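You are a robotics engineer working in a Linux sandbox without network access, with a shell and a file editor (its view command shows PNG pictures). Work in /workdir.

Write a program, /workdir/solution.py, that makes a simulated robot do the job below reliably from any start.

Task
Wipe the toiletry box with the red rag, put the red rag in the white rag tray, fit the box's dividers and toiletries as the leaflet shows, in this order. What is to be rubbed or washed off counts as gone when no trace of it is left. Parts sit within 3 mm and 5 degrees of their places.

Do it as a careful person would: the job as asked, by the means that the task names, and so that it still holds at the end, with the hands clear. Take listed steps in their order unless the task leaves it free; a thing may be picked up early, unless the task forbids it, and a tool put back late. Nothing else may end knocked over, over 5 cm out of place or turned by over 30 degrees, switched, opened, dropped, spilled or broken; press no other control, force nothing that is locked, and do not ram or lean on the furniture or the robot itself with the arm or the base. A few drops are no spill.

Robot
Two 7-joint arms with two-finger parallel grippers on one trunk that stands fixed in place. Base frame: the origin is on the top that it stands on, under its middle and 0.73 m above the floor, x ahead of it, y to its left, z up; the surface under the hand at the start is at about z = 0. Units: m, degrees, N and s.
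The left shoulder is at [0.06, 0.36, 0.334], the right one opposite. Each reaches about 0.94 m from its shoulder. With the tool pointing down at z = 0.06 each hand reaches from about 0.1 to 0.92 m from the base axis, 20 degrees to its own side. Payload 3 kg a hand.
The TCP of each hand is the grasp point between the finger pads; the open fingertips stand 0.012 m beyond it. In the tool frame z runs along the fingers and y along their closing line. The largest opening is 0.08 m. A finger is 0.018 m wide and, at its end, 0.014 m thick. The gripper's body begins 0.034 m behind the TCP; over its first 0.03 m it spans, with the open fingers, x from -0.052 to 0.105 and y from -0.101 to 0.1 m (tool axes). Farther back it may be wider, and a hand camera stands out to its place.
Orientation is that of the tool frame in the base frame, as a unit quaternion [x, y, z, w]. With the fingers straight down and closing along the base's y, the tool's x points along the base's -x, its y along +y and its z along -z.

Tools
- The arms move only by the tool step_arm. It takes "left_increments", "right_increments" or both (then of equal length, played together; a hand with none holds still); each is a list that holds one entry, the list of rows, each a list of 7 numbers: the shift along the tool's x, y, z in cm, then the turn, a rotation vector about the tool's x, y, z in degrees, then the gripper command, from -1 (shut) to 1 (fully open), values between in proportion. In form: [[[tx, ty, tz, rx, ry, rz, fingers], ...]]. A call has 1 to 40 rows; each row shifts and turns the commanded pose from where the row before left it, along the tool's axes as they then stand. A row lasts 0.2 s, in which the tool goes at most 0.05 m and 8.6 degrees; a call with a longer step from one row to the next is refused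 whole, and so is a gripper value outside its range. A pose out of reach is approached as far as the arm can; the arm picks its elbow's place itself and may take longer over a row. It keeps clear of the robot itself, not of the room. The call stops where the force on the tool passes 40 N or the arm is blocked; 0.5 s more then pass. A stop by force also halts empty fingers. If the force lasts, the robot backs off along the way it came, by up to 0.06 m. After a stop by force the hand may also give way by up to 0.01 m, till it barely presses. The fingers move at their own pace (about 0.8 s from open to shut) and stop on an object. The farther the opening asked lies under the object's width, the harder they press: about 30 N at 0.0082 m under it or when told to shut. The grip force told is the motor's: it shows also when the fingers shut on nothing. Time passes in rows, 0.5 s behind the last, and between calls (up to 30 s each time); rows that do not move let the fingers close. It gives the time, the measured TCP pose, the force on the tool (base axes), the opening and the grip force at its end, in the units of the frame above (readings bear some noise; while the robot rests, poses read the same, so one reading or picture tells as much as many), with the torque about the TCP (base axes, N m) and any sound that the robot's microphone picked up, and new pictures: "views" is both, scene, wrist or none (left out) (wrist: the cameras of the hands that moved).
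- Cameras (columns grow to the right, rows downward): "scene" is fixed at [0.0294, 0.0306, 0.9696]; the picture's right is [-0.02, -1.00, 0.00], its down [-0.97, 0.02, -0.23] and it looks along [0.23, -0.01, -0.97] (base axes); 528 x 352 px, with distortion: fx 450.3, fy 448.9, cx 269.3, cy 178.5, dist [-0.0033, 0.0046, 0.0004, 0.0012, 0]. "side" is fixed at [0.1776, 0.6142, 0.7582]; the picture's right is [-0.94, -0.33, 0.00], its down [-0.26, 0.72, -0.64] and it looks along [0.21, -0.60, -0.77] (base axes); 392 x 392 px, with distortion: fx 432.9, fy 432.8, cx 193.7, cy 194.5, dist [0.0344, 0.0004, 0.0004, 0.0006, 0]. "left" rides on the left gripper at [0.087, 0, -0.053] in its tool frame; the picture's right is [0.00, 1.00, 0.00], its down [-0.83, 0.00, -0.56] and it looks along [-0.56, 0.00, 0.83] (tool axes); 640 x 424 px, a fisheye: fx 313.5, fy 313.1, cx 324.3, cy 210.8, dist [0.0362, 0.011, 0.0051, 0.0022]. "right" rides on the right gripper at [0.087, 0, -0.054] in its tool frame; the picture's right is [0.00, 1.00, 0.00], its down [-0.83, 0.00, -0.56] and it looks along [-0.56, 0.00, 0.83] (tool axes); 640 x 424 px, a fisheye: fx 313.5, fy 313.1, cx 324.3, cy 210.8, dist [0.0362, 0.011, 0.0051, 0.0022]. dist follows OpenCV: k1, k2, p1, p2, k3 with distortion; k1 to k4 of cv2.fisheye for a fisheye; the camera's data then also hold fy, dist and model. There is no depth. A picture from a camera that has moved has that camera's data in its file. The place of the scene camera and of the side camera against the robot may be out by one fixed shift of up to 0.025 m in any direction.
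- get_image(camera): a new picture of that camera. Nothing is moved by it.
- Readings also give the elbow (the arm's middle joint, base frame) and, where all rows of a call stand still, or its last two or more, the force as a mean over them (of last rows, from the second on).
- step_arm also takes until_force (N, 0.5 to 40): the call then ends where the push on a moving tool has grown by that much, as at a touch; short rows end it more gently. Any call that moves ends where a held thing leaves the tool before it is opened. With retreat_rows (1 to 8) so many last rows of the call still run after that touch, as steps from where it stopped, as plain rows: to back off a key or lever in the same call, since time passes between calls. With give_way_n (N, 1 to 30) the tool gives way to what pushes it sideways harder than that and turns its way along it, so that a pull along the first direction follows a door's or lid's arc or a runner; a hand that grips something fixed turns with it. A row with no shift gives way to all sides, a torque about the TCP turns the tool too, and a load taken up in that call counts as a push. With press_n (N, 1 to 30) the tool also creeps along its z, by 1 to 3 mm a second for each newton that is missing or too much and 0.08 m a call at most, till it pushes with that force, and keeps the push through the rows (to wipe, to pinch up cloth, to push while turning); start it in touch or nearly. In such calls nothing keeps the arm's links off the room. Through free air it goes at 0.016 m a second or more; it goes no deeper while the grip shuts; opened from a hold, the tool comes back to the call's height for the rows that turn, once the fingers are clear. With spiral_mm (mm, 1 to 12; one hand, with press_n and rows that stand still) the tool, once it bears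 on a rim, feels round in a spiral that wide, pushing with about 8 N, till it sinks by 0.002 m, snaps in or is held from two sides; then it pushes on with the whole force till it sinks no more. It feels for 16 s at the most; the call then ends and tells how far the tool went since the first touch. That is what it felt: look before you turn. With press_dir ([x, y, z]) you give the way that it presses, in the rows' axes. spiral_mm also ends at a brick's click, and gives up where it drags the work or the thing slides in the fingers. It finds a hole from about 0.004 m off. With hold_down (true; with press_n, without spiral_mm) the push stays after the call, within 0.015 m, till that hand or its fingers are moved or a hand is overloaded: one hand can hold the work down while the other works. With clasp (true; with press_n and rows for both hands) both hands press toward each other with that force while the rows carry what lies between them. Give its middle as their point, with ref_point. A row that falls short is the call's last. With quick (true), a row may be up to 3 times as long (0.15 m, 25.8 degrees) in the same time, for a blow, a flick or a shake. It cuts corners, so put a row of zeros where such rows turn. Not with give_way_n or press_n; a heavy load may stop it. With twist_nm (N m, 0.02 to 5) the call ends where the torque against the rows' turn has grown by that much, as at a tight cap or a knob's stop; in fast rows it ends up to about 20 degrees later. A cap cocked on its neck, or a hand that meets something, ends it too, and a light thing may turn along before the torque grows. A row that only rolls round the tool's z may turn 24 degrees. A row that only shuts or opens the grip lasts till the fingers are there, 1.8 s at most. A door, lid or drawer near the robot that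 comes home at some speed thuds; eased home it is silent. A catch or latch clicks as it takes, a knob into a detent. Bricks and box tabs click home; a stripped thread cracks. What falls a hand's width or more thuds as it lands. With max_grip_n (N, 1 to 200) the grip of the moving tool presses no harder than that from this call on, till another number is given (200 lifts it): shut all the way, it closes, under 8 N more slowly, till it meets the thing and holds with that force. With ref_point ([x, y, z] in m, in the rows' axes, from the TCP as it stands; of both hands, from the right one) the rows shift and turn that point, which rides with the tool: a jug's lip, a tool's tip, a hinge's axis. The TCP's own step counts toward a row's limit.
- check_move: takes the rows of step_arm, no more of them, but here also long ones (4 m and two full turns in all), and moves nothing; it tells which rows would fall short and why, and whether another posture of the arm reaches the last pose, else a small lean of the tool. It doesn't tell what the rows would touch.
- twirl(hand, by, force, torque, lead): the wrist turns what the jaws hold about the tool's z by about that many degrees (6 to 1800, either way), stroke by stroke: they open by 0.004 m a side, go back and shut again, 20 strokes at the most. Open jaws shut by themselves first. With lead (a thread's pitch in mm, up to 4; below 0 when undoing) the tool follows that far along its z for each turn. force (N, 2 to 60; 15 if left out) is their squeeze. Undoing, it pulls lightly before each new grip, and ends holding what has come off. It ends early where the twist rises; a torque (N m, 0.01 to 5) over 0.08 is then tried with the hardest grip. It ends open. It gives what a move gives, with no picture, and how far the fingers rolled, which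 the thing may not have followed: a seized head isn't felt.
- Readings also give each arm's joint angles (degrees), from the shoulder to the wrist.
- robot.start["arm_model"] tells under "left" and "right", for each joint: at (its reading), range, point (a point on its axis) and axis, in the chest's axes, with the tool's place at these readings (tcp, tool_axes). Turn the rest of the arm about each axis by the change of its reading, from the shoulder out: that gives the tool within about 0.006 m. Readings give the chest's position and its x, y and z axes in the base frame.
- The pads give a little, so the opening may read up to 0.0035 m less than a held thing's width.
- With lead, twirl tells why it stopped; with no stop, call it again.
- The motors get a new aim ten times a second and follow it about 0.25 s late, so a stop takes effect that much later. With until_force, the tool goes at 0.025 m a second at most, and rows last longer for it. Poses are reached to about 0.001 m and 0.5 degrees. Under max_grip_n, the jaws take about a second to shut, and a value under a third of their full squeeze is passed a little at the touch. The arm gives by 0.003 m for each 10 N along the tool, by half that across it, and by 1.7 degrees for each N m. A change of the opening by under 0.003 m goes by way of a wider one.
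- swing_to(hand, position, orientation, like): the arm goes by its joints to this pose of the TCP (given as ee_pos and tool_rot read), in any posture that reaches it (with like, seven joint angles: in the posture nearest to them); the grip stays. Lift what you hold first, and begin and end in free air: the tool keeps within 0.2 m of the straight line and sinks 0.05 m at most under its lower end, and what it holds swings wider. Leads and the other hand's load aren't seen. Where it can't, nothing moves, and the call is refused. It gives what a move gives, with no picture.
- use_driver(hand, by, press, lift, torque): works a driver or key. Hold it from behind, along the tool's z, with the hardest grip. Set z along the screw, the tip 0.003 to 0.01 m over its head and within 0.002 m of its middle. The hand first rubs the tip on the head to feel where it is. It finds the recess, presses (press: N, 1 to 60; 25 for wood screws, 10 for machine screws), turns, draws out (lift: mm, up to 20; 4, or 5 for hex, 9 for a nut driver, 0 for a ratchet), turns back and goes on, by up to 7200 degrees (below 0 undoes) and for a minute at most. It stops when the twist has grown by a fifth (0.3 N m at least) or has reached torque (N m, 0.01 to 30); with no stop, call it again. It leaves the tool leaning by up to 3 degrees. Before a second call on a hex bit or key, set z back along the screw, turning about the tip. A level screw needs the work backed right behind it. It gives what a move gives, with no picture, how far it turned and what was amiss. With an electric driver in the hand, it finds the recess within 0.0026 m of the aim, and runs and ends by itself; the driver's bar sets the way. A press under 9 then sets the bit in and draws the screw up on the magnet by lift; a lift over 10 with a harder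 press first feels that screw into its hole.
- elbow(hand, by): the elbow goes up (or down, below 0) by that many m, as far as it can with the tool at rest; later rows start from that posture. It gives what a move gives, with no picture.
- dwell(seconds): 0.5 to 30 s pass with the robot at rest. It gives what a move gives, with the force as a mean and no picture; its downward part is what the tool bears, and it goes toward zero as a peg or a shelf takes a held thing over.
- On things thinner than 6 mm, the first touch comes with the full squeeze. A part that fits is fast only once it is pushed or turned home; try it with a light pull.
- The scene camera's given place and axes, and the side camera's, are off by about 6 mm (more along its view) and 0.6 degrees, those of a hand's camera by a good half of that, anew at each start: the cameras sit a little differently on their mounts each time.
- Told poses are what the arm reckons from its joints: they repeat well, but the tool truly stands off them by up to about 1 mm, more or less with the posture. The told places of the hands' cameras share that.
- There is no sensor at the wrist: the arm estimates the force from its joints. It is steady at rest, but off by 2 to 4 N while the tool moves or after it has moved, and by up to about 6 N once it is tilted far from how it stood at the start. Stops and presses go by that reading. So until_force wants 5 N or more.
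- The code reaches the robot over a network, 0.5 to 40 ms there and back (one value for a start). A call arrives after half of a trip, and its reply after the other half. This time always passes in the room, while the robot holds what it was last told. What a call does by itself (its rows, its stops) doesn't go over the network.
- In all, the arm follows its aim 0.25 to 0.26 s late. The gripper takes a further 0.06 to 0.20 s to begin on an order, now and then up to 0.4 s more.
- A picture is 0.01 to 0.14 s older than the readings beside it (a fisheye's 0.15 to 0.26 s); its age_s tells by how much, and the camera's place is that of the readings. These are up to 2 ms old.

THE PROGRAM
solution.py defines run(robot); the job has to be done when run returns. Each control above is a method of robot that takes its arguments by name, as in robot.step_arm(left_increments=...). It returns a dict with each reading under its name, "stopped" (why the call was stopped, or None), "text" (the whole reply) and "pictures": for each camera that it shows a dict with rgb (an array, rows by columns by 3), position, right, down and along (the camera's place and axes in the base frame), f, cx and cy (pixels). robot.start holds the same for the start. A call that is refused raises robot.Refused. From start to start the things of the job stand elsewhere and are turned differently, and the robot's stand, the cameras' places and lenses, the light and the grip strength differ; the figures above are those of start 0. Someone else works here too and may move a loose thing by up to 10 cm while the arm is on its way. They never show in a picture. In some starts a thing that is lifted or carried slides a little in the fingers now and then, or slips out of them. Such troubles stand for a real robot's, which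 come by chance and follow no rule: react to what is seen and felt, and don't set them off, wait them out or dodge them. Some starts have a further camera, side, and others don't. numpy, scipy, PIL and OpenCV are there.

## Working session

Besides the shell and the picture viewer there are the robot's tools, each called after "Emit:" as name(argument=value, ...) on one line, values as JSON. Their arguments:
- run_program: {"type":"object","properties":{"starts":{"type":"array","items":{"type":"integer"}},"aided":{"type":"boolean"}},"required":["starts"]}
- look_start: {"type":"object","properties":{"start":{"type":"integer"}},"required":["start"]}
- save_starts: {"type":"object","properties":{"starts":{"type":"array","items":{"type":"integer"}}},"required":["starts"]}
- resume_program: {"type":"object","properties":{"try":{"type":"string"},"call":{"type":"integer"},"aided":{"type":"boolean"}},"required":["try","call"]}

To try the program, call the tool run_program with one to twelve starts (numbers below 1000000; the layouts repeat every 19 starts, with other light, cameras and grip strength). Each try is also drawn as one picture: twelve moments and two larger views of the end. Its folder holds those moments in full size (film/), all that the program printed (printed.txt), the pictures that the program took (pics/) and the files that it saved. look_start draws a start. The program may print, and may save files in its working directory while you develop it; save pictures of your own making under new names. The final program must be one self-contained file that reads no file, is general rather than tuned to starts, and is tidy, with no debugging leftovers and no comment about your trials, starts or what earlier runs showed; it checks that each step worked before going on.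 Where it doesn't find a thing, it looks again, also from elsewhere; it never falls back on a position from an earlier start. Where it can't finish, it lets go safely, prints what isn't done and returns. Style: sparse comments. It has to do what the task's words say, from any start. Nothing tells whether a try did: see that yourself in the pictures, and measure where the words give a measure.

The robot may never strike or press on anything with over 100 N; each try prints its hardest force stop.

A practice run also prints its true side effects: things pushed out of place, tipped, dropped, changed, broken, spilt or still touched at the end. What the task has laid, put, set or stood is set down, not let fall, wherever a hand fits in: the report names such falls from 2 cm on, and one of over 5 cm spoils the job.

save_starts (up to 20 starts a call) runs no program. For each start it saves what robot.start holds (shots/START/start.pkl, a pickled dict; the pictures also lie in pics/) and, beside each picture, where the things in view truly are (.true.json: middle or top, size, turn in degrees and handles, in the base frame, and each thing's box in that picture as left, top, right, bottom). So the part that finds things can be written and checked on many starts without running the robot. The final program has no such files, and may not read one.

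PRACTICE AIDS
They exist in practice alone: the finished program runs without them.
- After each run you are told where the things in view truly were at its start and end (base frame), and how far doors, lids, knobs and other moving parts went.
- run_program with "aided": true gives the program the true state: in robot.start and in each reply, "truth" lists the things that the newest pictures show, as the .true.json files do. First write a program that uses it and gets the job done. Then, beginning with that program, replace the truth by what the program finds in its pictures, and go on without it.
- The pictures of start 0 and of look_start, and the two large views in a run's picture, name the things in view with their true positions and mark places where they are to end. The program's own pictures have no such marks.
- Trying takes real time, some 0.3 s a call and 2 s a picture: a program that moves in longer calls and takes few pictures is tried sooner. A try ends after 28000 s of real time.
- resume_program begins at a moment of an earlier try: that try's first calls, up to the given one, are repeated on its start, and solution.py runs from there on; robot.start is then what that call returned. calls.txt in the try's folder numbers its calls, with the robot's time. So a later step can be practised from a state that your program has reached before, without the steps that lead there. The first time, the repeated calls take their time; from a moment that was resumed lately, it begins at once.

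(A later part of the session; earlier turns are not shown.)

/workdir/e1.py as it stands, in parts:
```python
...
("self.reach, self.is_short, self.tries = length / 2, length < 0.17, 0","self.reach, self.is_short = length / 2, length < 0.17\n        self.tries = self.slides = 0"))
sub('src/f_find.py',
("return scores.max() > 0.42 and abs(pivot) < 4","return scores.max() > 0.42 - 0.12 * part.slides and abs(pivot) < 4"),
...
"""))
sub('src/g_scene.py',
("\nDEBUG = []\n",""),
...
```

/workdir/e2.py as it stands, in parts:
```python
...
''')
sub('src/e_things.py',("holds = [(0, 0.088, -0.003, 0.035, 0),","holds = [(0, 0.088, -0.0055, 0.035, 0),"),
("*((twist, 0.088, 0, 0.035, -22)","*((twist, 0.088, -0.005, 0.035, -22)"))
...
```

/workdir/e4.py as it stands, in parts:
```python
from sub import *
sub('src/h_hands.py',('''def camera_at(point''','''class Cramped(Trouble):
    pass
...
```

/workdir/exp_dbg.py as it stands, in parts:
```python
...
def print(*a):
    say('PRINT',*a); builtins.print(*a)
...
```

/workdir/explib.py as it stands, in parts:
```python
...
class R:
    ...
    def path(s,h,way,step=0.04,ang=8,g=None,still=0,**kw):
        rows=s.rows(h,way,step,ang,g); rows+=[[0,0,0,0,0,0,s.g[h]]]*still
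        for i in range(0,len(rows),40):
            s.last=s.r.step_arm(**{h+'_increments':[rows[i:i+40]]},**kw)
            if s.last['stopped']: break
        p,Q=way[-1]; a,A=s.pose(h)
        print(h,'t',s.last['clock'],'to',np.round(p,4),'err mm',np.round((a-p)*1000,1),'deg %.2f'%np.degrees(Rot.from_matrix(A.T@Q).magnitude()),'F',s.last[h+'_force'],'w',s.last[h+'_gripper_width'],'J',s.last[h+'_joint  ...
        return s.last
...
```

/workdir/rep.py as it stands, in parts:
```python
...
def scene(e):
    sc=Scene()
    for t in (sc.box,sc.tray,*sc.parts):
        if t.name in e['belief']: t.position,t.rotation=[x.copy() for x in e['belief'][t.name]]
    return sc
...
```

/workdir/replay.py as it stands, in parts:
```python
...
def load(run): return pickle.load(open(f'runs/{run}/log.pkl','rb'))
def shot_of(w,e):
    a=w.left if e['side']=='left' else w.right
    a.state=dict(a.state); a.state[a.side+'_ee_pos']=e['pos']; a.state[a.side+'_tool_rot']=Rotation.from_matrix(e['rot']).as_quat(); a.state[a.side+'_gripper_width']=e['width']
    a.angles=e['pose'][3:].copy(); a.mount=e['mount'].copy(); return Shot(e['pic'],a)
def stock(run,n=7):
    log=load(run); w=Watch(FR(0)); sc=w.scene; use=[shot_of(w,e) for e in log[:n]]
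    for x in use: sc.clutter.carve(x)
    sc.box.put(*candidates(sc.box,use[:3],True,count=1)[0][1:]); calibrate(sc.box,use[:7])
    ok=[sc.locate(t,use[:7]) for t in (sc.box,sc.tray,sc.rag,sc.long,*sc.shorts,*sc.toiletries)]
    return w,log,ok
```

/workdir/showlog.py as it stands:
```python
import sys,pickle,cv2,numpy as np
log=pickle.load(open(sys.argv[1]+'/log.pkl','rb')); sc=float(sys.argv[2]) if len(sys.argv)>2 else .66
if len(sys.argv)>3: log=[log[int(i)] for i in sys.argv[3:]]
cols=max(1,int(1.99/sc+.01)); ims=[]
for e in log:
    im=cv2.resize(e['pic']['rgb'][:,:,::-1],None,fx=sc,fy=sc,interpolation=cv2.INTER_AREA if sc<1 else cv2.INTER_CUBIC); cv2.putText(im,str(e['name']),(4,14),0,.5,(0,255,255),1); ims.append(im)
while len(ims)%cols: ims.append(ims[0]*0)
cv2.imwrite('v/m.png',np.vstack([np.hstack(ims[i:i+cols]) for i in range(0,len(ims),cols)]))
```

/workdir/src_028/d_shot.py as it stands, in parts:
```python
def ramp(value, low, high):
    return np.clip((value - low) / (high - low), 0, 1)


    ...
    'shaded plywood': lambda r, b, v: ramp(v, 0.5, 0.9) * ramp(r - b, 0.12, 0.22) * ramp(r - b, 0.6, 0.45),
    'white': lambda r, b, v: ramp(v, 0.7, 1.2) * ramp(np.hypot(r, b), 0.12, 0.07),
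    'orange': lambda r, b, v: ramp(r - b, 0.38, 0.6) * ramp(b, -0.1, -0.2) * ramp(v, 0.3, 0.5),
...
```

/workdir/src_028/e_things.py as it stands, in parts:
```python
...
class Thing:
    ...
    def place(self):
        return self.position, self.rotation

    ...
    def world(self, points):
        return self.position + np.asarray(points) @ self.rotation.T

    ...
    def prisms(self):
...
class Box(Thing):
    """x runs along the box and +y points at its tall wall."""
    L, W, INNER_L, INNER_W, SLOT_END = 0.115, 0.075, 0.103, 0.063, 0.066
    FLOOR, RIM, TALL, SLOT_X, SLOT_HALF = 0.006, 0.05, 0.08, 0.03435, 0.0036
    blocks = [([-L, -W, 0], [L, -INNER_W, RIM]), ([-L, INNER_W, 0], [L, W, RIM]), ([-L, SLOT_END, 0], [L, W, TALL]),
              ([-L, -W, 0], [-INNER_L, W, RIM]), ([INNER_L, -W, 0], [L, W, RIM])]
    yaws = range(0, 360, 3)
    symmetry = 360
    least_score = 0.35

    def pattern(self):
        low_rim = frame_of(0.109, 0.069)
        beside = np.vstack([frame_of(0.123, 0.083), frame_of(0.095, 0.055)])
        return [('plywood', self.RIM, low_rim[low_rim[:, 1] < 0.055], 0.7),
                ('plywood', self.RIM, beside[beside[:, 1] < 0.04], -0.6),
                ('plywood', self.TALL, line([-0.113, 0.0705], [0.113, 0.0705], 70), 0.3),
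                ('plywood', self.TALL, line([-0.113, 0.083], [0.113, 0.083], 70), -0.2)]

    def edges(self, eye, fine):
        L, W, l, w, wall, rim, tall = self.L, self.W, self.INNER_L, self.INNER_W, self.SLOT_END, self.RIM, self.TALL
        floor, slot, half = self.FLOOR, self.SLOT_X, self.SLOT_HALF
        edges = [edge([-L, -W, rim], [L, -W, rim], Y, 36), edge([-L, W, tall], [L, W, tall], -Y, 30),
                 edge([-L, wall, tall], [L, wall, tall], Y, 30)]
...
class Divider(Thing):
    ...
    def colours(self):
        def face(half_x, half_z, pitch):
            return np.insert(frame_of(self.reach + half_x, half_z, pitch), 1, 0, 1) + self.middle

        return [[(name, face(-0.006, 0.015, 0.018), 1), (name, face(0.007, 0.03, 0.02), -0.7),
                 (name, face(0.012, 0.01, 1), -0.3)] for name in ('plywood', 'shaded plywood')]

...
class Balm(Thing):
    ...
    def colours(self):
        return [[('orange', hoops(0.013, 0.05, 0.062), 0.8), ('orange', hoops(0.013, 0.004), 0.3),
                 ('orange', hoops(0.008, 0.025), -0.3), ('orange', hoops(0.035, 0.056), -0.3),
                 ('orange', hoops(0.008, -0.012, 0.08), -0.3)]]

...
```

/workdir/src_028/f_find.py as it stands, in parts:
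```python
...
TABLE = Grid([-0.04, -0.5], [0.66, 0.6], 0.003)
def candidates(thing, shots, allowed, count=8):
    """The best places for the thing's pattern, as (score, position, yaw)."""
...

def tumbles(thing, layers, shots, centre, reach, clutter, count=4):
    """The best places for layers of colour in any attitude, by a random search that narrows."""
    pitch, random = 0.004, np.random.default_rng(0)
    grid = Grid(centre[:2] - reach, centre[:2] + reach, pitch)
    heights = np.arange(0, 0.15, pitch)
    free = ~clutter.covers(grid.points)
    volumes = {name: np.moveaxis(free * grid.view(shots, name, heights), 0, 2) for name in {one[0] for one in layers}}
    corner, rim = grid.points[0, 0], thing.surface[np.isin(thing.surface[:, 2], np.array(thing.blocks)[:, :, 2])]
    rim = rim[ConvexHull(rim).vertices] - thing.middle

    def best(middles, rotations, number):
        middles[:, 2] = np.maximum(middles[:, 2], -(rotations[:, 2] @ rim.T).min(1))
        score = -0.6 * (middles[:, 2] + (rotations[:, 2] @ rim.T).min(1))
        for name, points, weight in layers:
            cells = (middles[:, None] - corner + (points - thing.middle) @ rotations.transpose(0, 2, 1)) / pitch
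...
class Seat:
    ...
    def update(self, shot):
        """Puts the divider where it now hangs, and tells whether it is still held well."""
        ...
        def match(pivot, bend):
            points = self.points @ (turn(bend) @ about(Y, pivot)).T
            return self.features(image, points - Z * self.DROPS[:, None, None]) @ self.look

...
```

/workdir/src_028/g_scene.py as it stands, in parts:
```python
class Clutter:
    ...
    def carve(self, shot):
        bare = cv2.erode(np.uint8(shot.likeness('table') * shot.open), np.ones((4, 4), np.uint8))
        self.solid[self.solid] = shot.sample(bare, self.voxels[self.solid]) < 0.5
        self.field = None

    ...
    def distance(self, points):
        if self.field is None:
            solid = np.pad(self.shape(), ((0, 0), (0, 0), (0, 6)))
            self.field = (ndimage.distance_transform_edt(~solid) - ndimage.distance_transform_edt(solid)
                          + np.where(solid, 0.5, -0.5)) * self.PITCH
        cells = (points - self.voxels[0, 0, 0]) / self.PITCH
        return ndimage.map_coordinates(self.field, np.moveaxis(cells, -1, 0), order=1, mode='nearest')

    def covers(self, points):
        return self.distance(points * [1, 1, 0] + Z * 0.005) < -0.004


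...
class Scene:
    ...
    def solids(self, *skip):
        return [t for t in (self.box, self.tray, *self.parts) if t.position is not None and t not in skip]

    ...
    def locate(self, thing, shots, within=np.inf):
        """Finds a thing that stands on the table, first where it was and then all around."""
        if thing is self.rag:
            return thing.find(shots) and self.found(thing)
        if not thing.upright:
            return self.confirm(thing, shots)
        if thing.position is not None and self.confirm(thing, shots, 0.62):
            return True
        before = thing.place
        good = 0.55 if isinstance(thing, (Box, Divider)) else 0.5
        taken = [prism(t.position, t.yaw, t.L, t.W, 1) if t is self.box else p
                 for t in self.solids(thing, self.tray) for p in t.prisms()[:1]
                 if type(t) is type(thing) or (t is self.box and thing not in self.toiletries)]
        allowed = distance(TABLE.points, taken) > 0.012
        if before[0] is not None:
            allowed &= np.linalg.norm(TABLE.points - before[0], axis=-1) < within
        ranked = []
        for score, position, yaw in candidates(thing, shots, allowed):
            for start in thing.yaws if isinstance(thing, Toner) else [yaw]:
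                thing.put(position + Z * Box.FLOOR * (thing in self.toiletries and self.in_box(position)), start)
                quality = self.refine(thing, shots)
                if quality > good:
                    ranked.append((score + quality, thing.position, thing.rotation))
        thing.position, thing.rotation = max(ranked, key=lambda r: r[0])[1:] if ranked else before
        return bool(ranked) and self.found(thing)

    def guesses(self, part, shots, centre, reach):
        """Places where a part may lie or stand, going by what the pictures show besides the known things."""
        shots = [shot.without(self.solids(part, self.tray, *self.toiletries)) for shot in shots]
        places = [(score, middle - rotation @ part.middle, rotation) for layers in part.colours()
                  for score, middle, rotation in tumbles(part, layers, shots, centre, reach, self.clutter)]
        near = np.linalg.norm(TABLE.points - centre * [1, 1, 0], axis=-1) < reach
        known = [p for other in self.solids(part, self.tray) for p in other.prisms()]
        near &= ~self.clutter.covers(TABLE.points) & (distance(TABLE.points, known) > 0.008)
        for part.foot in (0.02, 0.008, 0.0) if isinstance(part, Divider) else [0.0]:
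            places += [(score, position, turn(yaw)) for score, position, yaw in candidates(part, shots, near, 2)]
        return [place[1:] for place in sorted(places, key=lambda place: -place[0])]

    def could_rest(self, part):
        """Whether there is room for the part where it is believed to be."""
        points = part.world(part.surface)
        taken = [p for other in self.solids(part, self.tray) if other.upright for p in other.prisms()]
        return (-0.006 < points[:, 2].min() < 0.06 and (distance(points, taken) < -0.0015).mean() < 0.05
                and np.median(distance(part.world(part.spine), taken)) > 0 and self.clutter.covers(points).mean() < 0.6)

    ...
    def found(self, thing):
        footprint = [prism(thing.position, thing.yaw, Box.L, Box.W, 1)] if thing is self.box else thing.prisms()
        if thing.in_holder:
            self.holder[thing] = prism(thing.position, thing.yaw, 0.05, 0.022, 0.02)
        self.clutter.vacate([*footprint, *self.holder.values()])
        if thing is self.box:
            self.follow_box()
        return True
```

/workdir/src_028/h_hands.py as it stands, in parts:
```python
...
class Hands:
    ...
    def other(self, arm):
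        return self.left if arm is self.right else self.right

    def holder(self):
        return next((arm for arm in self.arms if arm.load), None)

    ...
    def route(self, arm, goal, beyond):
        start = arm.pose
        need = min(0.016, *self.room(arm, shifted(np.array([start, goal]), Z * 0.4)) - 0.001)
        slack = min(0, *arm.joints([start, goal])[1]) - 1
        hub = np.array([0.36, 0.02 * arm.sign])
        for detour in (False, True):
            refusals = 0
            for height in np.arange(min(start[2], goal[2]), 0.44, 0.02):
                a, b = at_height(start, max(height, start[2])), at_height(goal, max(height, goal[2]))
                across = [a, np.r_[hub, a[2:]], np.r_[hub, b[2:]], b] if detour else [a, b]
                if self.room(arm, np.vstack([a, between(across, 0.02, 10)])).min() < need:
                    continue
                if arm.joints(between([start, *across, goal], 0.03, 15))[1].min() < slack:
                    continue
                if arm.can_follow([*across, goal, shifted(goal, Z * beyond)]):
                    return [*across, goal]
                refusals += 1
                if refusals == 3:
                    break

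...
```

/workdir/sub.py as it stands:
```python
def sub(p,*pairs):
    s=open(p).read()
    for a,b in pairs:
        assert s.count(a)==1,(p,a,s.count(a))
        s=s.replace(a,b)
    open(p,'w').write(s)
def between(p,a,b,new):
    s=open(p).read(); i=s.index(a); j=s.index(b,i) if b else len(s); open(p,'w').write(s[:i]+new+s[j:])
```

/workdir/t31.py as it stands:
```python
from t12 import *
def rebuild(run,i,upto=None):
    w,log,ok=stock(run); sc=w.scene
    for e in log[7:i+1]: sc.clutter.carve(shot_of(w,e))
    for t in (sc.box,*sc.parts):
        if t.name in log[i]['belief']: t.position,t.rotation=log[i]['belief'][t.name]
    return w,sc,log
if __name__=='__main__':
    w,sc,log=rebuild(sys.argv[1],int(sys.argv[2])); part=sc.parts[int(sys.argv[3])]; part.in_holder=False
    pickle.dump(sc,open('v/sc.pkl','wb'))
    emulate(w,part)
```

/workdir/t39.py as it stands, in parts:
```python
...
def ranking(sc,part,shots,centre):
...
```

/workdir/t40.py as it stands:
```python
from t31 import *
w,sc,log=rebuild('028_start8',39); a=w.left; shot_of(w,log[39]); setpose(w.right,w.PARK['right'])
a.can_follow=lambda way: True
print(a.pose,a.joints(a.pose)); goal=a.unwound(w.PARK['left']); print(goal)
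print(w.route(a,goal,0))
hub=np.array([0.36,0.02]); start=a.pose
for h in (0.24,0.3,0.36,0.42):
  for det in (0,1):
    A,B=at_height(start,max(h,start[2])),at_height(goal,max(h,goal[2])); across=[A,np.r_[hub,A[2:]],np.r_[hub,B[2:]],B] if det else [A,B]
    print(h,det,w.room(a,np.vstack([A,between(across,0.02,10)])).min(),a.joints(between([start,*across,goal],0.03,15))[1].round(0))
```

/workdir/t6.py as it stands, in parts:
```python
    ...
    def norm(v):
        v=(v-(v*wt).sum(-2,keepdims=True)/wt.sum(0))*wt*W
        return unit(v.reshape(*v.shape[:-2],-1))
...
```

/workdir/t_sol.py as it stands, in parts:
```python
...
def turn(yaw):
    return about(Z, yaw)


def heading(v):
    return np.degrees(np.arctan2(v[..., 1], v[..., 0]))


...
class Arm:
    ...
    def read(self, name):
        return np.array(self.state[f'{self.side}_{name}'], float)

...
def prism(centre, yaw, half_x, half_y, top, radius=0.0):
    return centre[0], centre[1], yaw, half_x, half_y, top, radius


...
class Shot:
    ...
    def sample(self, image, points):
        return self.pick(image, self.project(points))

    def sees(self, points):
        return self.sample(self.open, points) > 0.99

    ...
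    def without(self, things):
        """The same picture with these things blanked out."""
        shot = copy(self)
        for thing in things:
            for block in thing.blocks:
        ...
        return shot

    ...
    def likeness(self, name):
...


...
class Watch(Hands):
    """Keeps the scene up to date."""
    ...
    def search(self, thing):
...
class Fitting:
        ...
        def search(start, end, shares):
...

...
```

```bash
cd /workdir && cat > /tmp/e.py <<'E'
from sub import *
sub('src/f_find.py',
("def tumbles(thing, layers, shots, centre, reach, clutter, count=4):","def tumbles(thing, layers, shots, centre, reach, is_free, count=4):"),
("    free = ~clutter.covers(grid.points)\n","    free = is_free(grid.points)\n"))
between('src/g_scene.py',"    def guesses(","    def could_rest(",'''    def is_free(self, taken, points):
        return ~self.clutter.covers(points) & (distance(points, taken) > 0.008)

    def guesses(self, part, shots, centre, reach):
        """Places where a part may lie or stand, going by what the pictures show besides the known things."""
        shots = [shot.without(self.solids(part, self.tray, *self.toiletries)) for shot in shots]
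        # The wood of the box and of the holder would crowd out a part on the open table, so that is searched apart.
        places = [(score, middle - rotation @ part.middle, rotation)
                  for layers, taken in product(part.colours(), ([], [self.box.footprint, *self.holder.values()]))
                  for score, middle, rotation in tumbles(part, layers, shots, centre, reach,
                                                         partial(self.is_free, taken))]
        near = np.linalg.norm(TABLE.points - centre * [1, 1, 0], axis=-1) < reach
        near &= self.is_free([p for other in self.solids(part, self.tray) for p in other.prisms()], TABLE.points)
        for part.foot in (0.02, 0.008, 0.0) if isinstance(part, Divider) else [0.0]:
            places += [(score, position, turn(yaw)) for score, position, yaw in candidates(part, shots, near, 2)]
        return [place[1:] for place in sorted(places, key=lambda place: -place[0])]

''')
sub('src/g_scene.py',
("""        taken = [prism(t.position, t.yaw, t.L, t.W, 1) if t is self.box else p
                 for t in self.solids(thing, self.tray) for p in t.prisms()[:1]
""","""        taken = [t.footprint if t is self.box else t.prisms()[0] for t in self.solids(thing, self.tray)
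"""),
("footprint = [prism(thing.position, thing.yaw, Box.L, Box.W, 1)] if thing","footprint = [thing.footprint] if thing"))
sub('src/e_things.py',
("""    least_score = 0.35

""","""    least_score = 0.35

    @property
    def footprint(self):
        return prism(self.position, self.yaw, self.L, self.W, 1)

"""))
sub('src/h_hands.py',
("""        for detour in (False, True):
""","""        for turns in ([], [0.5], [0, 1]):
"""),
("""                across = [a, np.r_[hub, a[2:]], np.r_[hub, b[2:]], b] if detour else [a, b]
""","""                across = [a, *(np.r_[hub, (a + share * (b - a))[2:]] for share in turns), b]
"""))
E
PYTHONPATH=. python /tmp/e.py; python t40.py | head -8; cat > t41.py <<'E'
from t39 import *
import re
runs=sorted(glob.glob('runs/02[1-8]_start*'))[int(sys.argv[1])::2]; OUT=[]
for d in runs:
    if not os.path.exists(d+'/trace.txt'): continue
    run=d[5:]; T=open(d+'/trace.txt').read().split('\n'); items=[]
    for k,l in enumerate(T):
        m=re.match(r'\s+examine (\w+ \w+( divider)?)',l)
        if m:
            idx=[int(re.search(r'snap (\d+)',x).group(1)) for x in T[:k] if ' snap ' in x][-3:]
            if not items or items[-1][1]!=idx: items.append((m.group(1),idx))
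    if not items: continue
    w,log,ok=stock(run); sc=w.scene; done=7; seen={}
    for name,idx in items:
        seen[name]=seen.get(name,0)+1
        if seen[name]>5: continue
        for e in log[done:idx[-1]+1]: sc.clutter.carve(shot_of(w,e))
        done=idx[-1]+1
        for t in (sc.box,*sc.parts):
            if t.name in log[idx[0]]['belief']: t.position,t.rotation=log[idx[0]]['belief'][t.name]
        p=[p for p in sc.parts if p.name==name][0]; shots=[shot_of(w,log[i]) for i in idx]
        centre=np.mean([s.origin for s in shots],0)*[1,1,0]
        tr=[t for i in idx for t in log[i]['truth'] or [] if t['name'] in name and 'centre' in t]
        if 'short' in name:
            o=[q for q in sc.shorts if q is not p][0]; tr=[t for t in tr if np.linalg.norm(np.array(t['centre'])-o.world(o.middle))>.012]
        R=ranking(sc,p,shots,centre); others=sc.solids(p,sc.tray)
        for o in R:
            p.position,p.rotation=o['pos'],o['rot']; points=p.world(p.surface)
            taken=[q for x in others if x.upright for q in x.prisms()]
            o.update(over=(distance(points,taken)<-0.0015).mean(),spine=np.median(distance(p.world(p.spine),taken)),cover=sc.clutter.covers(points).mean(),
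                     err=min([np.linalg.norm(o['mid']-t['centre']) for t in tr],default=9),
                     wood=np.mean([s.sample(s.likeness('shaded plywood'),p.world(p.spine)).mean() for s in shots]))
        OUT.append(dict(run=run,name=name,idx=idx,R=R,truth=tr[-1] if tr else None,centre=centre)); print(run,name,idx,flush=True)
    pickle.dump(OUT,open(f'v/rank{sys.argv[1]}.pkl','wb'))
E
(python t41.py 0 > v/t41a.txt 2>&1 &); sleep 3; (python t41.py 1 > v/t41b.txt 2>&1 &) ; sleep 500; wc -l v/t41?.txt; tail -n 2 v/t41?.txt
```

```text
[   0.163   -0.178    0.237 -241.696   34.       0.   ] (array([[  73.745,    1.731,    0.   ,  140.971,  -60.067,    7.749, -110.126]]), array([4.749]))
[ 0.38  0.5   0.36 10.   15.    0.  ]
[array([   0.163,   -0.178,    0.237, -241.696,   34.   ,    0.   ]), array([   0.36 ,    0.02 ,    0.298, -115.848,   24.5  ,    0.   ]), array([ 0.38,  0.5 ,  0.36, 10.  , 15.  ,  0.  ]), array([ 0.38,  0.5 ,  0.36, 10.  , 15.  ,  0.  ])]
0.24 0 0.0025933167709208914 [ 5. 12. 18. 17. 17. 17. 19. 19. 18. 17. 17. 16. 16. 15. 15. 16. 16. 17. 18. 19. 20. 20. 20. 20. 20. 20. 20.]
0.24 1 0.030336788580276056 [  5.   3.   0.  -2.  -4.  -7.  -8. -12. -31. -42. -49.  -5.   5.  17.  20.  20.  20.  20.  20.  20.  20.  20.  20.  20.  20.  20.  20.  20.  20.  20.  20.  20.  20.  20.  20.  20.  20.  20.  20.  20.  20.  20.  20.
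  20.  20.  20.]
0.3 0 0.002974488247152216 [ 6.  8. 11. 16. 15. 14. 15. 16. 18. 20. 20. 20. 20. 19. 19. 18. 18. 18. 19. 20. 20. 20. 20. 20. 20. 20. 20. 20.]
0.3 1 0.030336788580276056 [  6.   8.  11.   9.   7.   6.   5.   4.   4.   4.  -1. -11. -20.   7.  14.  19.  20.  20.  20.  20.  20.  20.  20.  20.  20.  20.  20.  20.  20.  20.  20.  20.  20.  20.  20.  20.  20.  20.  20.  20.  20.  20.  20.
  38 v/t41a.txt
  41 v/t41b.txt
  79 total
==> v/t41a.txt <==
028_start6 first short divider [10, 11, 12]
028_start6 first short divider [16, 17, 18]

==> v/t41b.txt <==
025_start6 first short divider [25, 26, 27]
025_start6 first short divider [28, 29, 30]
```

```bash
cd /workdir && while pgrep -f t41.py >/dev/null; do sleep 5; done; cat > t42.py <<'E'
import pickle,numpy as np
D=pickle.load(open('v/rank0.pkl','rb'))+pickle.load(open('v/rank1.pkl','rb'))
def old(o): return o['share']+o['mark'] if o['share']>0.42 and o['rest'] else None
def f(o): return 'sh%.2f n%3d mk%5.2f low%3.0f ov%.2f sp%3.0f cov%.1f wd%.2f %s err%.0f'%(o['share'],o['cnt'],o['mark'],o['low']*1e3,o['over'],o['spine']*1e3,o['cover'],o['wood'],'S' if o['standing'] else ' ',o['err']*1e3)
def report(rule,show=True):
    c={'ok':0,'miss':0,'false':0,'absent':0}
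    for d in D:
        R=[(rule(o),o) for o in d['R'] if rule(o) is not None]; t=[o for o in d['R'] if o['err']<0.008]
        best=max(R,key=lambda r:r[0])[1] if R else None
        k='ok' if best and best['err']<0.008 else 'false' if best else 'miss' if t else 'absent'; c[k]+=1
        if show and k!='ok':
            print(k,d['run'],d['name'][:7],d['idx'][0],'tilt',d['truth'] and d['truth'].get('tilt'),'dist',d['truth'] and int(1e3*np.linalg.norm((d['truth']['centre']-d['centre'])[:2])))
            if best: print('     got ',f(best))
            if t: print('     true',f(max(t,key=lambda o:o['share']+o['mark'])))
    print(c)
if __name__=='__main__': report(old)
E
python t42.py
```

```text
absent 022_start8 balm po 36 tilt 88 dist 153
absent 025_start2 first s 13 tilt 0 dist 110
false 028_start6 first s 16 tilt 73 dist 18
     got  sh0.49 n 83 mk-0.09 low 51 ov0.00 sp 40 cov0.1 wd0.49   err177
     true sh0.81 n153 mk 0.29 low 19 ov0.14 sp 18 cov0.0 wd0.44   err1
false 022_start10 long di 50 tilt None dist None
     got  sh0.72 n156 mk 0.29 low -3 ov0.00 sp 40 cov0.0 wd0.67   err9000
false 022_start10 toner b 74 tilt None dist None
     got  sh0.73 n245 mk 0.00 low  0 ov0.00 sp 40 cov0.0 wd0.00   err9000
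false 022_start13 first s 14 tilt 0 dist 260
     got  sh0.47 n 94 mk-0.13 low 30 ov0.00 sp 30 cov0.0 wd0.34   err37
absent 022_start15 long di 38 tilt 0 dist 247
absent 025_start17 first s 10 tilt 72 dist 29
absent 025_start17 first s 16 tilt 73 dist 269
absent 025_start17 first s 26 tilt 73 dist 757
absent 025_start17 first s 32 tilt 73 dist 727
absent 025_start6 first s 28 tilt 90 dist 389
absent 028_start1 long di 34 tilt 122 dist 79
absent 028_start1 long di 40 tilt 122 dist 6
absent 028_start17 first s 10 tilt 71 dist 30
false 028_start17 first s 16 tilt 71 dist 5
     got  sh0.53 n 94 mk-0.11 low 41 ov0.03 sp 40 cov0.0 wd0.47   err144
miss 028_start17 first s 22 tilt 71 dist 1
     true sh0.12 n 27 mk-0.01 low 12 ov0.06 sp 23 cov0.0 wd0.67 S err8
false 028_start5 first s 13 tilt 85 dist 76
     got  sh0.45 n 61 mk-0.00 low 52 ov0.00 sp 40 cov0.0 wd0.33   err228
absent 028_start8 second  16 tilt 59 dist 34
{'ok': 100, 'miss': 1, 'false': 6, 'absent': 12}
```

```bash
cd /workdir && cat > t43.py <<'E'
from t42 import *
T=[];F=[]
for d in D:
    if d['truth'] is None: continue
    t=[o for o in d['R'] if o['err']<0.008 and o['share']>0.3]
    if t: T.append((d,max(t,key=lambda o:o['share']+o['mark'])))
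    F+=[(d,o) for o in d['R'] if o['err']>0.02 and o['share']>0.42 and o['spine']>0 and o['cover']<0.6 and -0.006<o['low']<0.06 and o['over']<0.2]
print('weak true')
for d,o in sorted(T,key=lambda x:x[1]['share'])[:22]: print(d['run'],d['name'][:7],d['idx'][0],f(o))
print('true overlapping / high')
for d,o in T:
    if o['over']>0.03 or o['low']>0.012: print(d['run'],d['name'][:7],d['idx'][0],f(o))
print('strong false',len(F)); seen=set()
for d,o in sorted(F,key=lambda x:-x[1]['share']):
    k=(d['run'],d['idx'][0])
    if k not in seen and len(seen)<22: seen.add(k); print(d['run'],d['name'][:7],d['idx'][0],f(o))
E
python t43.py; python showlog.py runs/028_start1 0.66 34 35 36 40 41 42; cp v/m.png v/m1.png;  python showlog.py runs/028_start17 0.66 10 11 12 22 23 24
```

```text
weak true
022_start10 first s 23 sh0.46 n 68 mk 0.03 low -2 ov0.00 sp 40 cov0.0 wd0.29 S err2
022_start12 balm po 34 sh0.49 n110 mk 0.27 low -3 ov0.00 sp 40 cov0.0 wd0.40   err2
022_start1 toner b 44 sh0.51 n150 mk 0.00 low  2 ov0.00 sp 40 cov0.0 wd0.00   err2
028_start18 lotion  42 sh0.52 n200 mk 0.00 low -1 ov0.00 sp 40 cov0.0 wd0.00   err1
028_start10 lotion  40 sh0.54 n206 mk 0.00 low  6 ov0.00 sp 22 cov0.0 wd0.01   err1
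025_start16 lotion  45 sh0.56 n217 mk 0.00 low -3 ov0.00 sp 40 cov0.0 wd0.00   err2
028_start6 balm po 93 sh0.58 n176 mk 0.15 low -0 ov0.00 sp 40 cov0.0 wd0.00   err0
022_start13 balm po 50 sh0.61 n156 mk 0.01 low -2 ov0.00 sp 40 cov0.0 wd0.02   err2
028_start2 balm po 39 sh0.61 n188 mk 0.17 low 20 ov0.00 sp 38 cov0.0 wd0.00   err1
022_start10 first s 10 sh0.62 n113 mk 0.08 low -4 ov0.00 sp 40 cov0.0 wd0.44 S err4
028_start16 lotion  42 sh0.62 n242 mk 0.00 low 49 ov0.00 sp 19 cov0.0 wd0.00   err2
025_start10 lotion  58 sh0.65 n249 mk 0.00 low -2 ov0.00 sp 28 cov0.0 wd0.00   err1
025_start1 toner b 61 sh0.65 n221 mk 0.00 low -0 ov0.00 sp 40 cov0.0 wd0.00   err1
022_start13 balm po 53 sh0.65 n195 mk 0.02 low -1 ov0.00 sp 40 cov0.0 wd0.16   err1
028_start5 lotion  51 sh0.66 n255 mk 0.00 low -2 ov0.00 sp 40 cov0.0 wd0.00   err2
022_start10 first s 19 sh0.66 n151 mk 0.03 low -3 ov0.00 sp 40 cov0.0 wd0.55 S err4
025_start17 balm po 55 sh0.67 n203 mk 0.18 low -1 ov0.00 sp 40 cov0.0 wd0.00   err2
025_start10 lotion  61 sh0.67 n261 mk 0.00 low -1 ov0.00 sp 40 cov0.0 wd0.00   err2
022_start15 lotion  56 sh0.68 n259 mk 0.00 low -1 ov0.00 sp 40 cov0.0 wd0.00   err1
028_start3 balm po 40 sh0.68 n179 mk 0.29 low -1 ov0.00 sp 38 cov0.0 wd0.60   err0
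028_start17 balm po 137 sh0.68 n210 mk 0.15 low  0 ov0.00 sp 40 cov0.0 wd0.00   err1
025_start3 balm po 39 sh0.69 n209 mk 0.29 low -3 ov0.00 sp 40 cov0.0 wd0.47   err2
true overlapping / high
022_start12 second  16 sh0.86 n177 mk 0.28 low 19 ov0.00 sp 40 cov0.0 wd0.67   err1
022_start8 second  16 sh0.74 n148 mk 0.28 low 19 ov0.00 sp 40 cov0.0 wd0.52 S err1
025_start8 second  16 sh0.84 n191 mk 0.27 low 20 ov0.00 sp 40 cov0.0 wd0.69 S err1
028_start16 long di 24 sh0.87 n240 mk 0.29 low 19 ov0.00 sp 40 cov0.0 wd0.89   err1
028_start16 lotion  42 sh0.62 n242 mk 0.00 low 49 ov0.00 sp 19 cov0.0 wd0.00   err2
028_start6 first s 16 sh0.81 n153 mk 0.29 low 19 ov0.14 sp 18 cov0.0 wd0.44   err1
028_start6 first s 22 sh0.78 n186 mk 0.29 low 16 ov0.00 sp 25 cov0.0 wd0.55   err1
028_start6 first s 28 sh0.82 n191 mk 0.29 low 15 ov0.00 sp 25 cov0.0 wd0.67   err1
028_start6 first s 31 sh0.82 n195 mk 0.29 low 14 ov0.00 sp 26 cov0.0 wd0.70   err1
028_start6 second  70 sh0.82 n196 mk 0.29 low 14 ov0.00 sp 25 cov0.0 wd0.70   err1
028_start6 second  76 sh0.84 n202 mk 0.29 low 14 ov0.00 sp 25 cov0.0 wd0.79   err2
028_start6 second  79 sh0.82 n198 mk 0.29 low 15 ov0.00 sp 26 cov0.0 wd0.82   err3
028_start6 second  82 sh0.86 n206 mk 0.29 low 15 ov0.00 sp 26 cov0.0 wd0.77   err1
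028_start9 long di 22 sh0.91 n262 mk 0.29 low 18 ov0.00 sp 40 cov0.0 wd0.61   err1
022_start13 first s 10 sh0.95 n217 mk 0.27 low 20 ov0.00 sp 30 cov0.0 wd0.54 S err1
022_start13 long di 32 sh0.80 n231 mk 0.23 low 16 ov0.00 sp 40 cov0.0 wd0.87   err1
022_start15 first s 10 sh0.84 n185 mk 0.28 low 49 ov0.00 sp 15 cov0.0 wd0.65   err1
022_start15 first s 14 sh0.76 n175 mk 0.28 low 48 ov0.00 sp 16 cov0.0 wd0.91   err2
022_start15 long di 32 sh0.80 n153 mk-0.04 low 20 ov0.00 sp 40 cov0.0 wd0.60 S err0
028_start17 first s 30 sh0.77 n177 mk 0.29 low 13 ov0.00 sp 25 cov0.0 wd0.56   err1
028_start17 first s 33 sh0.78 n177 mk 0.28 low 13 ov0.00 sp 25 cov0.0 wd0.57   err1
028_start2 balm po 39 sh0.61 n188 mk 0.17 low 20 ov0.00 sp 38 cov0.0 wd0.00   err1
strong false 136
025_start13 first s 10 sh0.82 n164 mk-0.12 low  8 ov0.18 sp  1 cov0.0 wd0.37   err125
028_start9 long di 32 sh0.72 n160 mk-0.09 low -1 ov0.00 sp 40 cov0.0 wd0.41 S err28
028_start9 long di 29 sh0.65 n129 mk-0.07 low -1 ov0.00 sp 40 cov0.0 wd0.58 S err26
028_start17 long di 115 sh0.64 n166 mk-0.15 low -1 ov0.00 sp 40 cov0.0 wd0.51   err24
028_start3 second  23 sh0.63 n113 mk-0.14 low 41 ov0.03 sp 40 cov0.0 wd0.47   err299
022_start10 first s 23 sh0.59 n 77 mk-0.01 low 35 ov0.17 sp  6 cov0.0 wd0.71   err330
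022_start14 second  16 sh0.58 n109 mk-0.04 low 10 ov0.00 sp 40 cov0.3 wd0.70   err212
028_start6 first s 31 sh0.58 n 94 mk-0.00 low -3 ov0.00 sp 40 cov0.1 wd0.22   err188
028_start8 second  16 sh0.57 n 82 mk-0.14 low -5 ov0.08 sp  4 cov0.0 wd0.69   err127
022_start15 long di 38 sh0.56 n138 mk-0.15 low 44 ov0.07 sp 14 cov0.0 wd0.68   err209
022_start15 first s 14 sh0.56 n126 mk-0.00 low 12 ov0.06 sp 12 cov0.0 wd0.65 S err27
025_start2 first s 19 sh0.55 n 72 mk 0.00 low  9 ov0.14 sp  1 cov0.0 wd0.00 S err150
028_start6 first s 10 sh0.54 n123 mk-0.05 low  9 ov0.00 sp 38 cov0.0 wd0.54 S err26
022_start15 lotion  56 sh0.53 n194 mk 0.00 low -1 ov0.00 sp 40 cov0.0 wd0.00   err34
025_start10 second  19 sh0.53 n117 mk-0.19 low 53 ov0.00 sp 40 cov0.1 wd0.78   err226
028_start17 first s 16 sh0.53 n 94 mk-0.11 low 41 ov0.03 sp 40 cov0.0 wd0.47   err144
025_start6 first s 13 sh0.53 n101 mk-0.16 low -0 ov0.07 sp 22 cov0.0 wd0.85   err207
025_start6 first s 37 sh0.52 n100 mk-0.15 low  0 ov0.07 sp 22 cov0.0 wd0.85   err207
028_start17 long di 119 sh0.52 n150 mk-0.14 low -4 ov0.00 sp 40 cov0.0 wd0.73   err41
028_start17 first s 22 sh0.51 n 93 mk-0.10 low 33 ov0.07 sp 16 cov0.0 wd0.66   err248
025_start10 second  25 sh0.50 n115 mk-0.19 low  1 ov0.00 sp 25 cov0.0 wd0.89   err115
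025_start6 first s 19 sh0.50 n 93 mk-0.16 low -0 ov0.07 sp 22 cov0.0 wd0.86   err207
```

View /workdir/v/m1.png

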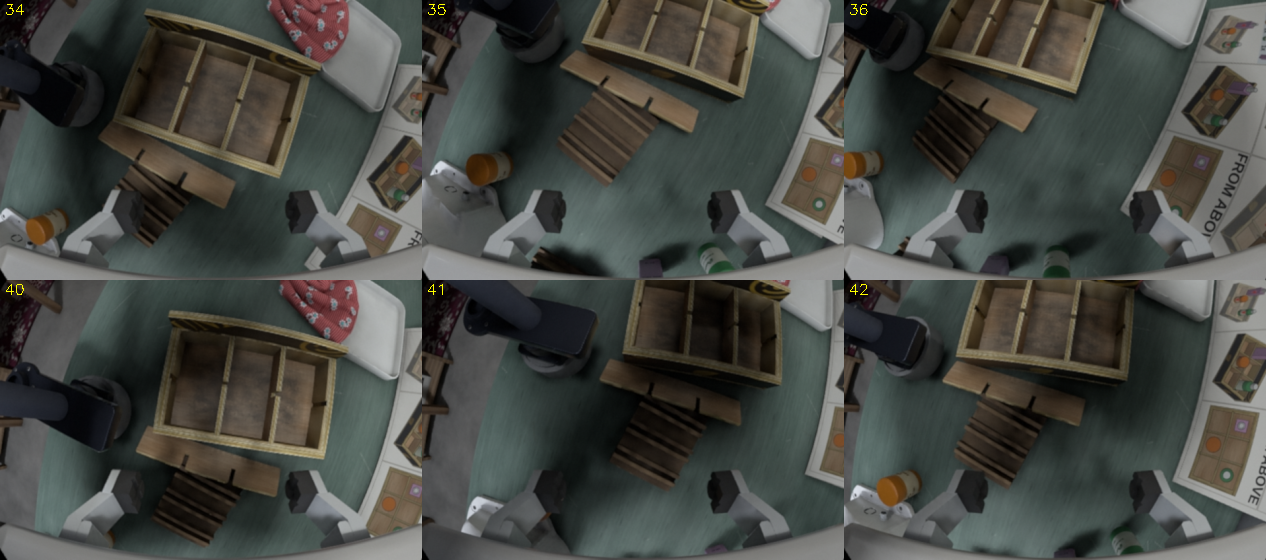

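```bash
cd /workdir && cat > t44.py <<'E'
from t39 import *
run,i,k=sys.argv[1],int(sys.argv[2]),int(sys.argv[3])
w,sc,log=rebuild(run,i); part=sc.parts[k]; shots=[shot_of(w,e) for e in log[i:i+3]]
for s in shots: sc.clutter.carve(s)
print([(t['centre'],t['yaw'],t.get('tilt')) for t in log[i+1]['truth'] if t['name'] in part.name and 'centre' in t])
centre=np.mean([s.origin for s in shots],0)*[1,1,0]
R=ranking(sc,part,shots,centre)
for o in R[::2]: print(o['g'],(o['mid']*1e3).round(),round(heading(o['rot'][:,0])),round(o['rot'][2,2],2),'share %.2f cnt %d mark %.2f low %.0f'%(o['share'],o['cnt'],o['mark'],o['low']*1e3),o['rest'])
sh=[s.without(sc.solids(part,sc.tray,*sc.toiletries)) for s in shots]
rows=[np.hstack([np.uint8(s.likeness(n)*s.open*255)[:330,110:535] for s in sh]) for n in ('plywood','shaded plywood')]
cv2.imwrite('v/m.png',np.vstack(rows))
E
python t44.py 028_start1 40 2
```

```text
[([0.188, -0.011, 0.014], 2.0, 122)]
0 [217.  87.  84.] -76 0.04 share 0.24 cnt 68 mark -0.15 low 7 True
1 [206.  70. 110.] 142 0.17 share 0.23 cnt 50 mark -0.10 low 7 True
2 [175.  60.  91.] 31 -0.14 share 0.09 cnt 20 mark -0.16 low 4 False
3 [210.  57.   6.] -166 0.06 share 0.23 cnt 41 mark 0.00 low -2 False
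4 [  97. -197.   95.] 105 -0.18 share 0.08 cnt 14 mark -0.10 low 13 True
5 [232. 204.  60.] 151 -0.22 share 0.09 cnt 15 mark -0.15 low -23 False
6 [458. 167. 142.] 177 0.45 share 0.09 cnt 12 mark -0.06 low 125 False
7 [189.   4. 124.] 20 0.11 share 0.15 cnt 41 mark -0.14 low 16 True
8 [212. 197.  21.] 11 1.0 share 0.32 cnt 32 mark 0.00 low -1 True
9 [174.  -5.  58.] 6 0.25 share 0.34 cnt 90 mark -0.20 low -1 True
10 [415. 165. 144.] -167 0.81 share 0.09 cnt 13 mark -0.21 low 104 False
11 [257. 118.  97.] 54 -0.34 share 0.21 cnt 53 mark -0.06 low 0 True
12 [421. 157. 153.] -170 0.43 share 0.09 cnt 12 mark -0.19 low 125 False
13 [221. 194.  29.] 11 1.0 share 0.27 cnt 30 mark 0.00 low 7 True
14 [432. 155. 190.] -156 0.56 share 0.16 cnt 24 mark -0.00 low 92 False
15 [182. 186.  30.] 11 1.0 share 0.32 cnt 32 mark 0.00 low 8 True
16 [232.  83. 118.] 74 0.41 share 0.26 cnt 72 mark -0.08 low 35 True
17 [427. 170. 142.] 3 -0.52 share 0.11 cnt 16 mark 0.00 low 115 False
18 [443. 195. 141.] -165 0.6 share 0.11 cnt 15 mark -0.10 low 115 False
19 [206. 185.  41.] 11 1.0 share 0.31 cnt 31 mark 0.00 low 19 True
20 [179. 190.  22.] 11 1.0 share 0.32 cnt 32 mark 0.00 low -0 True
21 [146. 173.  41.] 11 1.0 share 0.26 cnt 28 mark 0.00 low 19 True
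```

View /workdir/v/m.png

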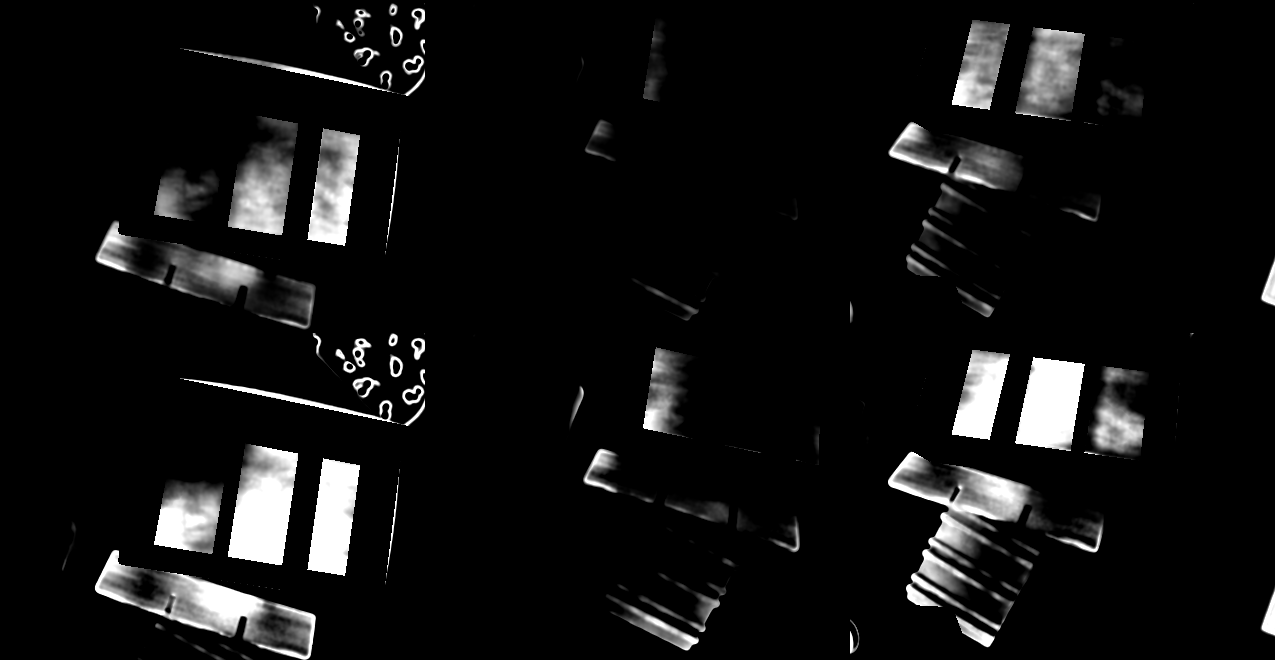

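```bash
cd /workdir && cat > t45.py <<'E'
from t39 import *
D=pickle.load(open('v/rank0.pkl','rb'))+pickle.load(open('v/rank1.pkl','rb'))
V=[];last=None;w=Watch(FR(0))
for d in D:
    t=[o for o in d['R'] if o['err']<0.006 and o['share']>0.6 and abs(o['rot'][2,1])>0.5]
    if 'divider' not in d['name'] or not t: continue
    if d['run']!=last: log=load(d['run']); last=d['run']
    p=w.scene.long if 'long' in d['name'] else w.scene.shorts[0]; p.position,p.rotation=t[0]['pos'],t[0]['rot']
    pts=p.world([[x,0.003*np.sign(p.rotation[2,1]),z] for x in np.linspace(-1,1,14)*(p.reach-.008) for z in (.008,.022,.036)]); row=[]
    for i in d['idx']:
        s=shot_of(w,log[i]); ok=s.sees(pts); row.append(np.c_[s.sample(s.red,pts),s.sample(s.blue,pts),s.sample(s.light,pts)][ok])
    row=np.vstack(row); V.append(row)
V=np.vstack(V); q=[2,10,30,50,70,90,98]
print('r',np.percentile(V[:,0],q),'\nb',np.percentile(V[:,1],q),'\nr-b',np.percentile(V[:,0]-V[:,1],q),'\nr+b',np.percentile(V[:,0]+V[:,1],q),'\nv',np.percentile(V[:,2],q))
E
python t45.py
```

```text
r [0.132 0.162 0.192 0.211 0.228 0.254 0.28 ] 
b [-0.33  -0.295 -0.261 -0.24  -0.219 -0.19  -0.166] 
r-b [0.3   0.358 0.412 0.45  0.487 0.547 0.609] 
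r+b [-0.076 -0.056 -0.041 -0.031 -0.022 -0.01   0.001] 
v [0.581 0.768 1.057 1.325 1.572 1.818 2.011]
```

```bash
cd /workdir && cat > /tmp/e.py <<'E'
from sub import *
sub('src/d_shot.py',
("""    'white': lambda r, b, v: ramp(v, 0.7""","""    'veneer': lambda r, b, v: ramp(v, 0.8, 1.3) * ramp(r - b, 0.15, 0.28) * ramp(r - b, 0.72, 0.62),
    'shaded veneer': lambda r, b, v: ramp(v, 0.45, 0.85) * ramp(r - b, 0.15, 0.28) * ramp(r - b, 0.72, 0.62),
    'white': lambda r, b, v: ramp(v, 0.7"""))
sub('src/e_things.py',("for name in ('plywood', 'shaded plywood')]","for name in ('veneer', 'shaded veneer')]"))
E
PYTHONPATH=. python /tmp/e.py; mkdir -p v/old; cp v/rank?.pkl v/old/; sed -i "s/        if seen\[name\]>5: continue/        if seen[name]>5 or 'divider' not in name: continue/" t41.py; (python t41.py 0 > v/t41a.txt 2>&1 &); sleep 3; (python t41.py 1 > v/t41b.txt 2>&1 &) ; sleep 60; while pgrep -f t41.py >/dev/null; do sleep 5; done; cat > t46.py <<'E'
from t42 import *
def new(o): 
    q=o['share']+o['mark']
    return q if q>0.62 and -0.006<o['low']<0.06 and o['over']<0.16 and o['spine']>0.003 and o['cover']<0.6 else None
report(new)
E
python t46.py
```

```text
Still running in the background as job /tmp/bash_jobs.1000/f2fe23c49360 (pid 11081).
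```

```bash
cat /tmp/bash_jobs.1000/f2fe23c49360/stdout /tmp/bash_jobs.1000/f2fe23c49360/stderr
```

```text
absent 025_start2 first s 13 tilt 0 dist 110
miss 022_start10 first s 23 tilt 180 dist 199
     true sh0.46 n 68 mk 0.03 low -2 ov0.00 sp 40 cov0.0 wd0.29 S err2
false 022_start10 long di 50 tilt None dist None
     got  sh0.72 n157 mk 0.29 low -3 ov0.00 sp 40 cov0.0 wd0.67   err9000
absent 022_start13 first s 14 tilt 0 dist 260
absent 022_start15 long di 38 tilt 0 dist 247
absent 025_start17 first s 16 tilt 73 dist 269
absent 025_start17 first s 26 tilt 73 dist 757
absent 025_start17 first s 32 tilt 73 dist 727
absent 025_start6 first s 28 tilt 90 dist 389
miss 028_start17 first s 10 tilt 71 dist 30
     true sh0.74 n140 mk 0.29 low 18 ov0.17 sp 18 cov0.0 wd0.24   err2
false 028_start8 second  16 tilt 59 dist 34
     got  sh0.55 n120 mk 0.29 low 10 ov0.00 sp 21 cov0.0 wd0.45   err14
{'ok': 71, 'miss': 2, 'false': 2, 'absent': 7}
```

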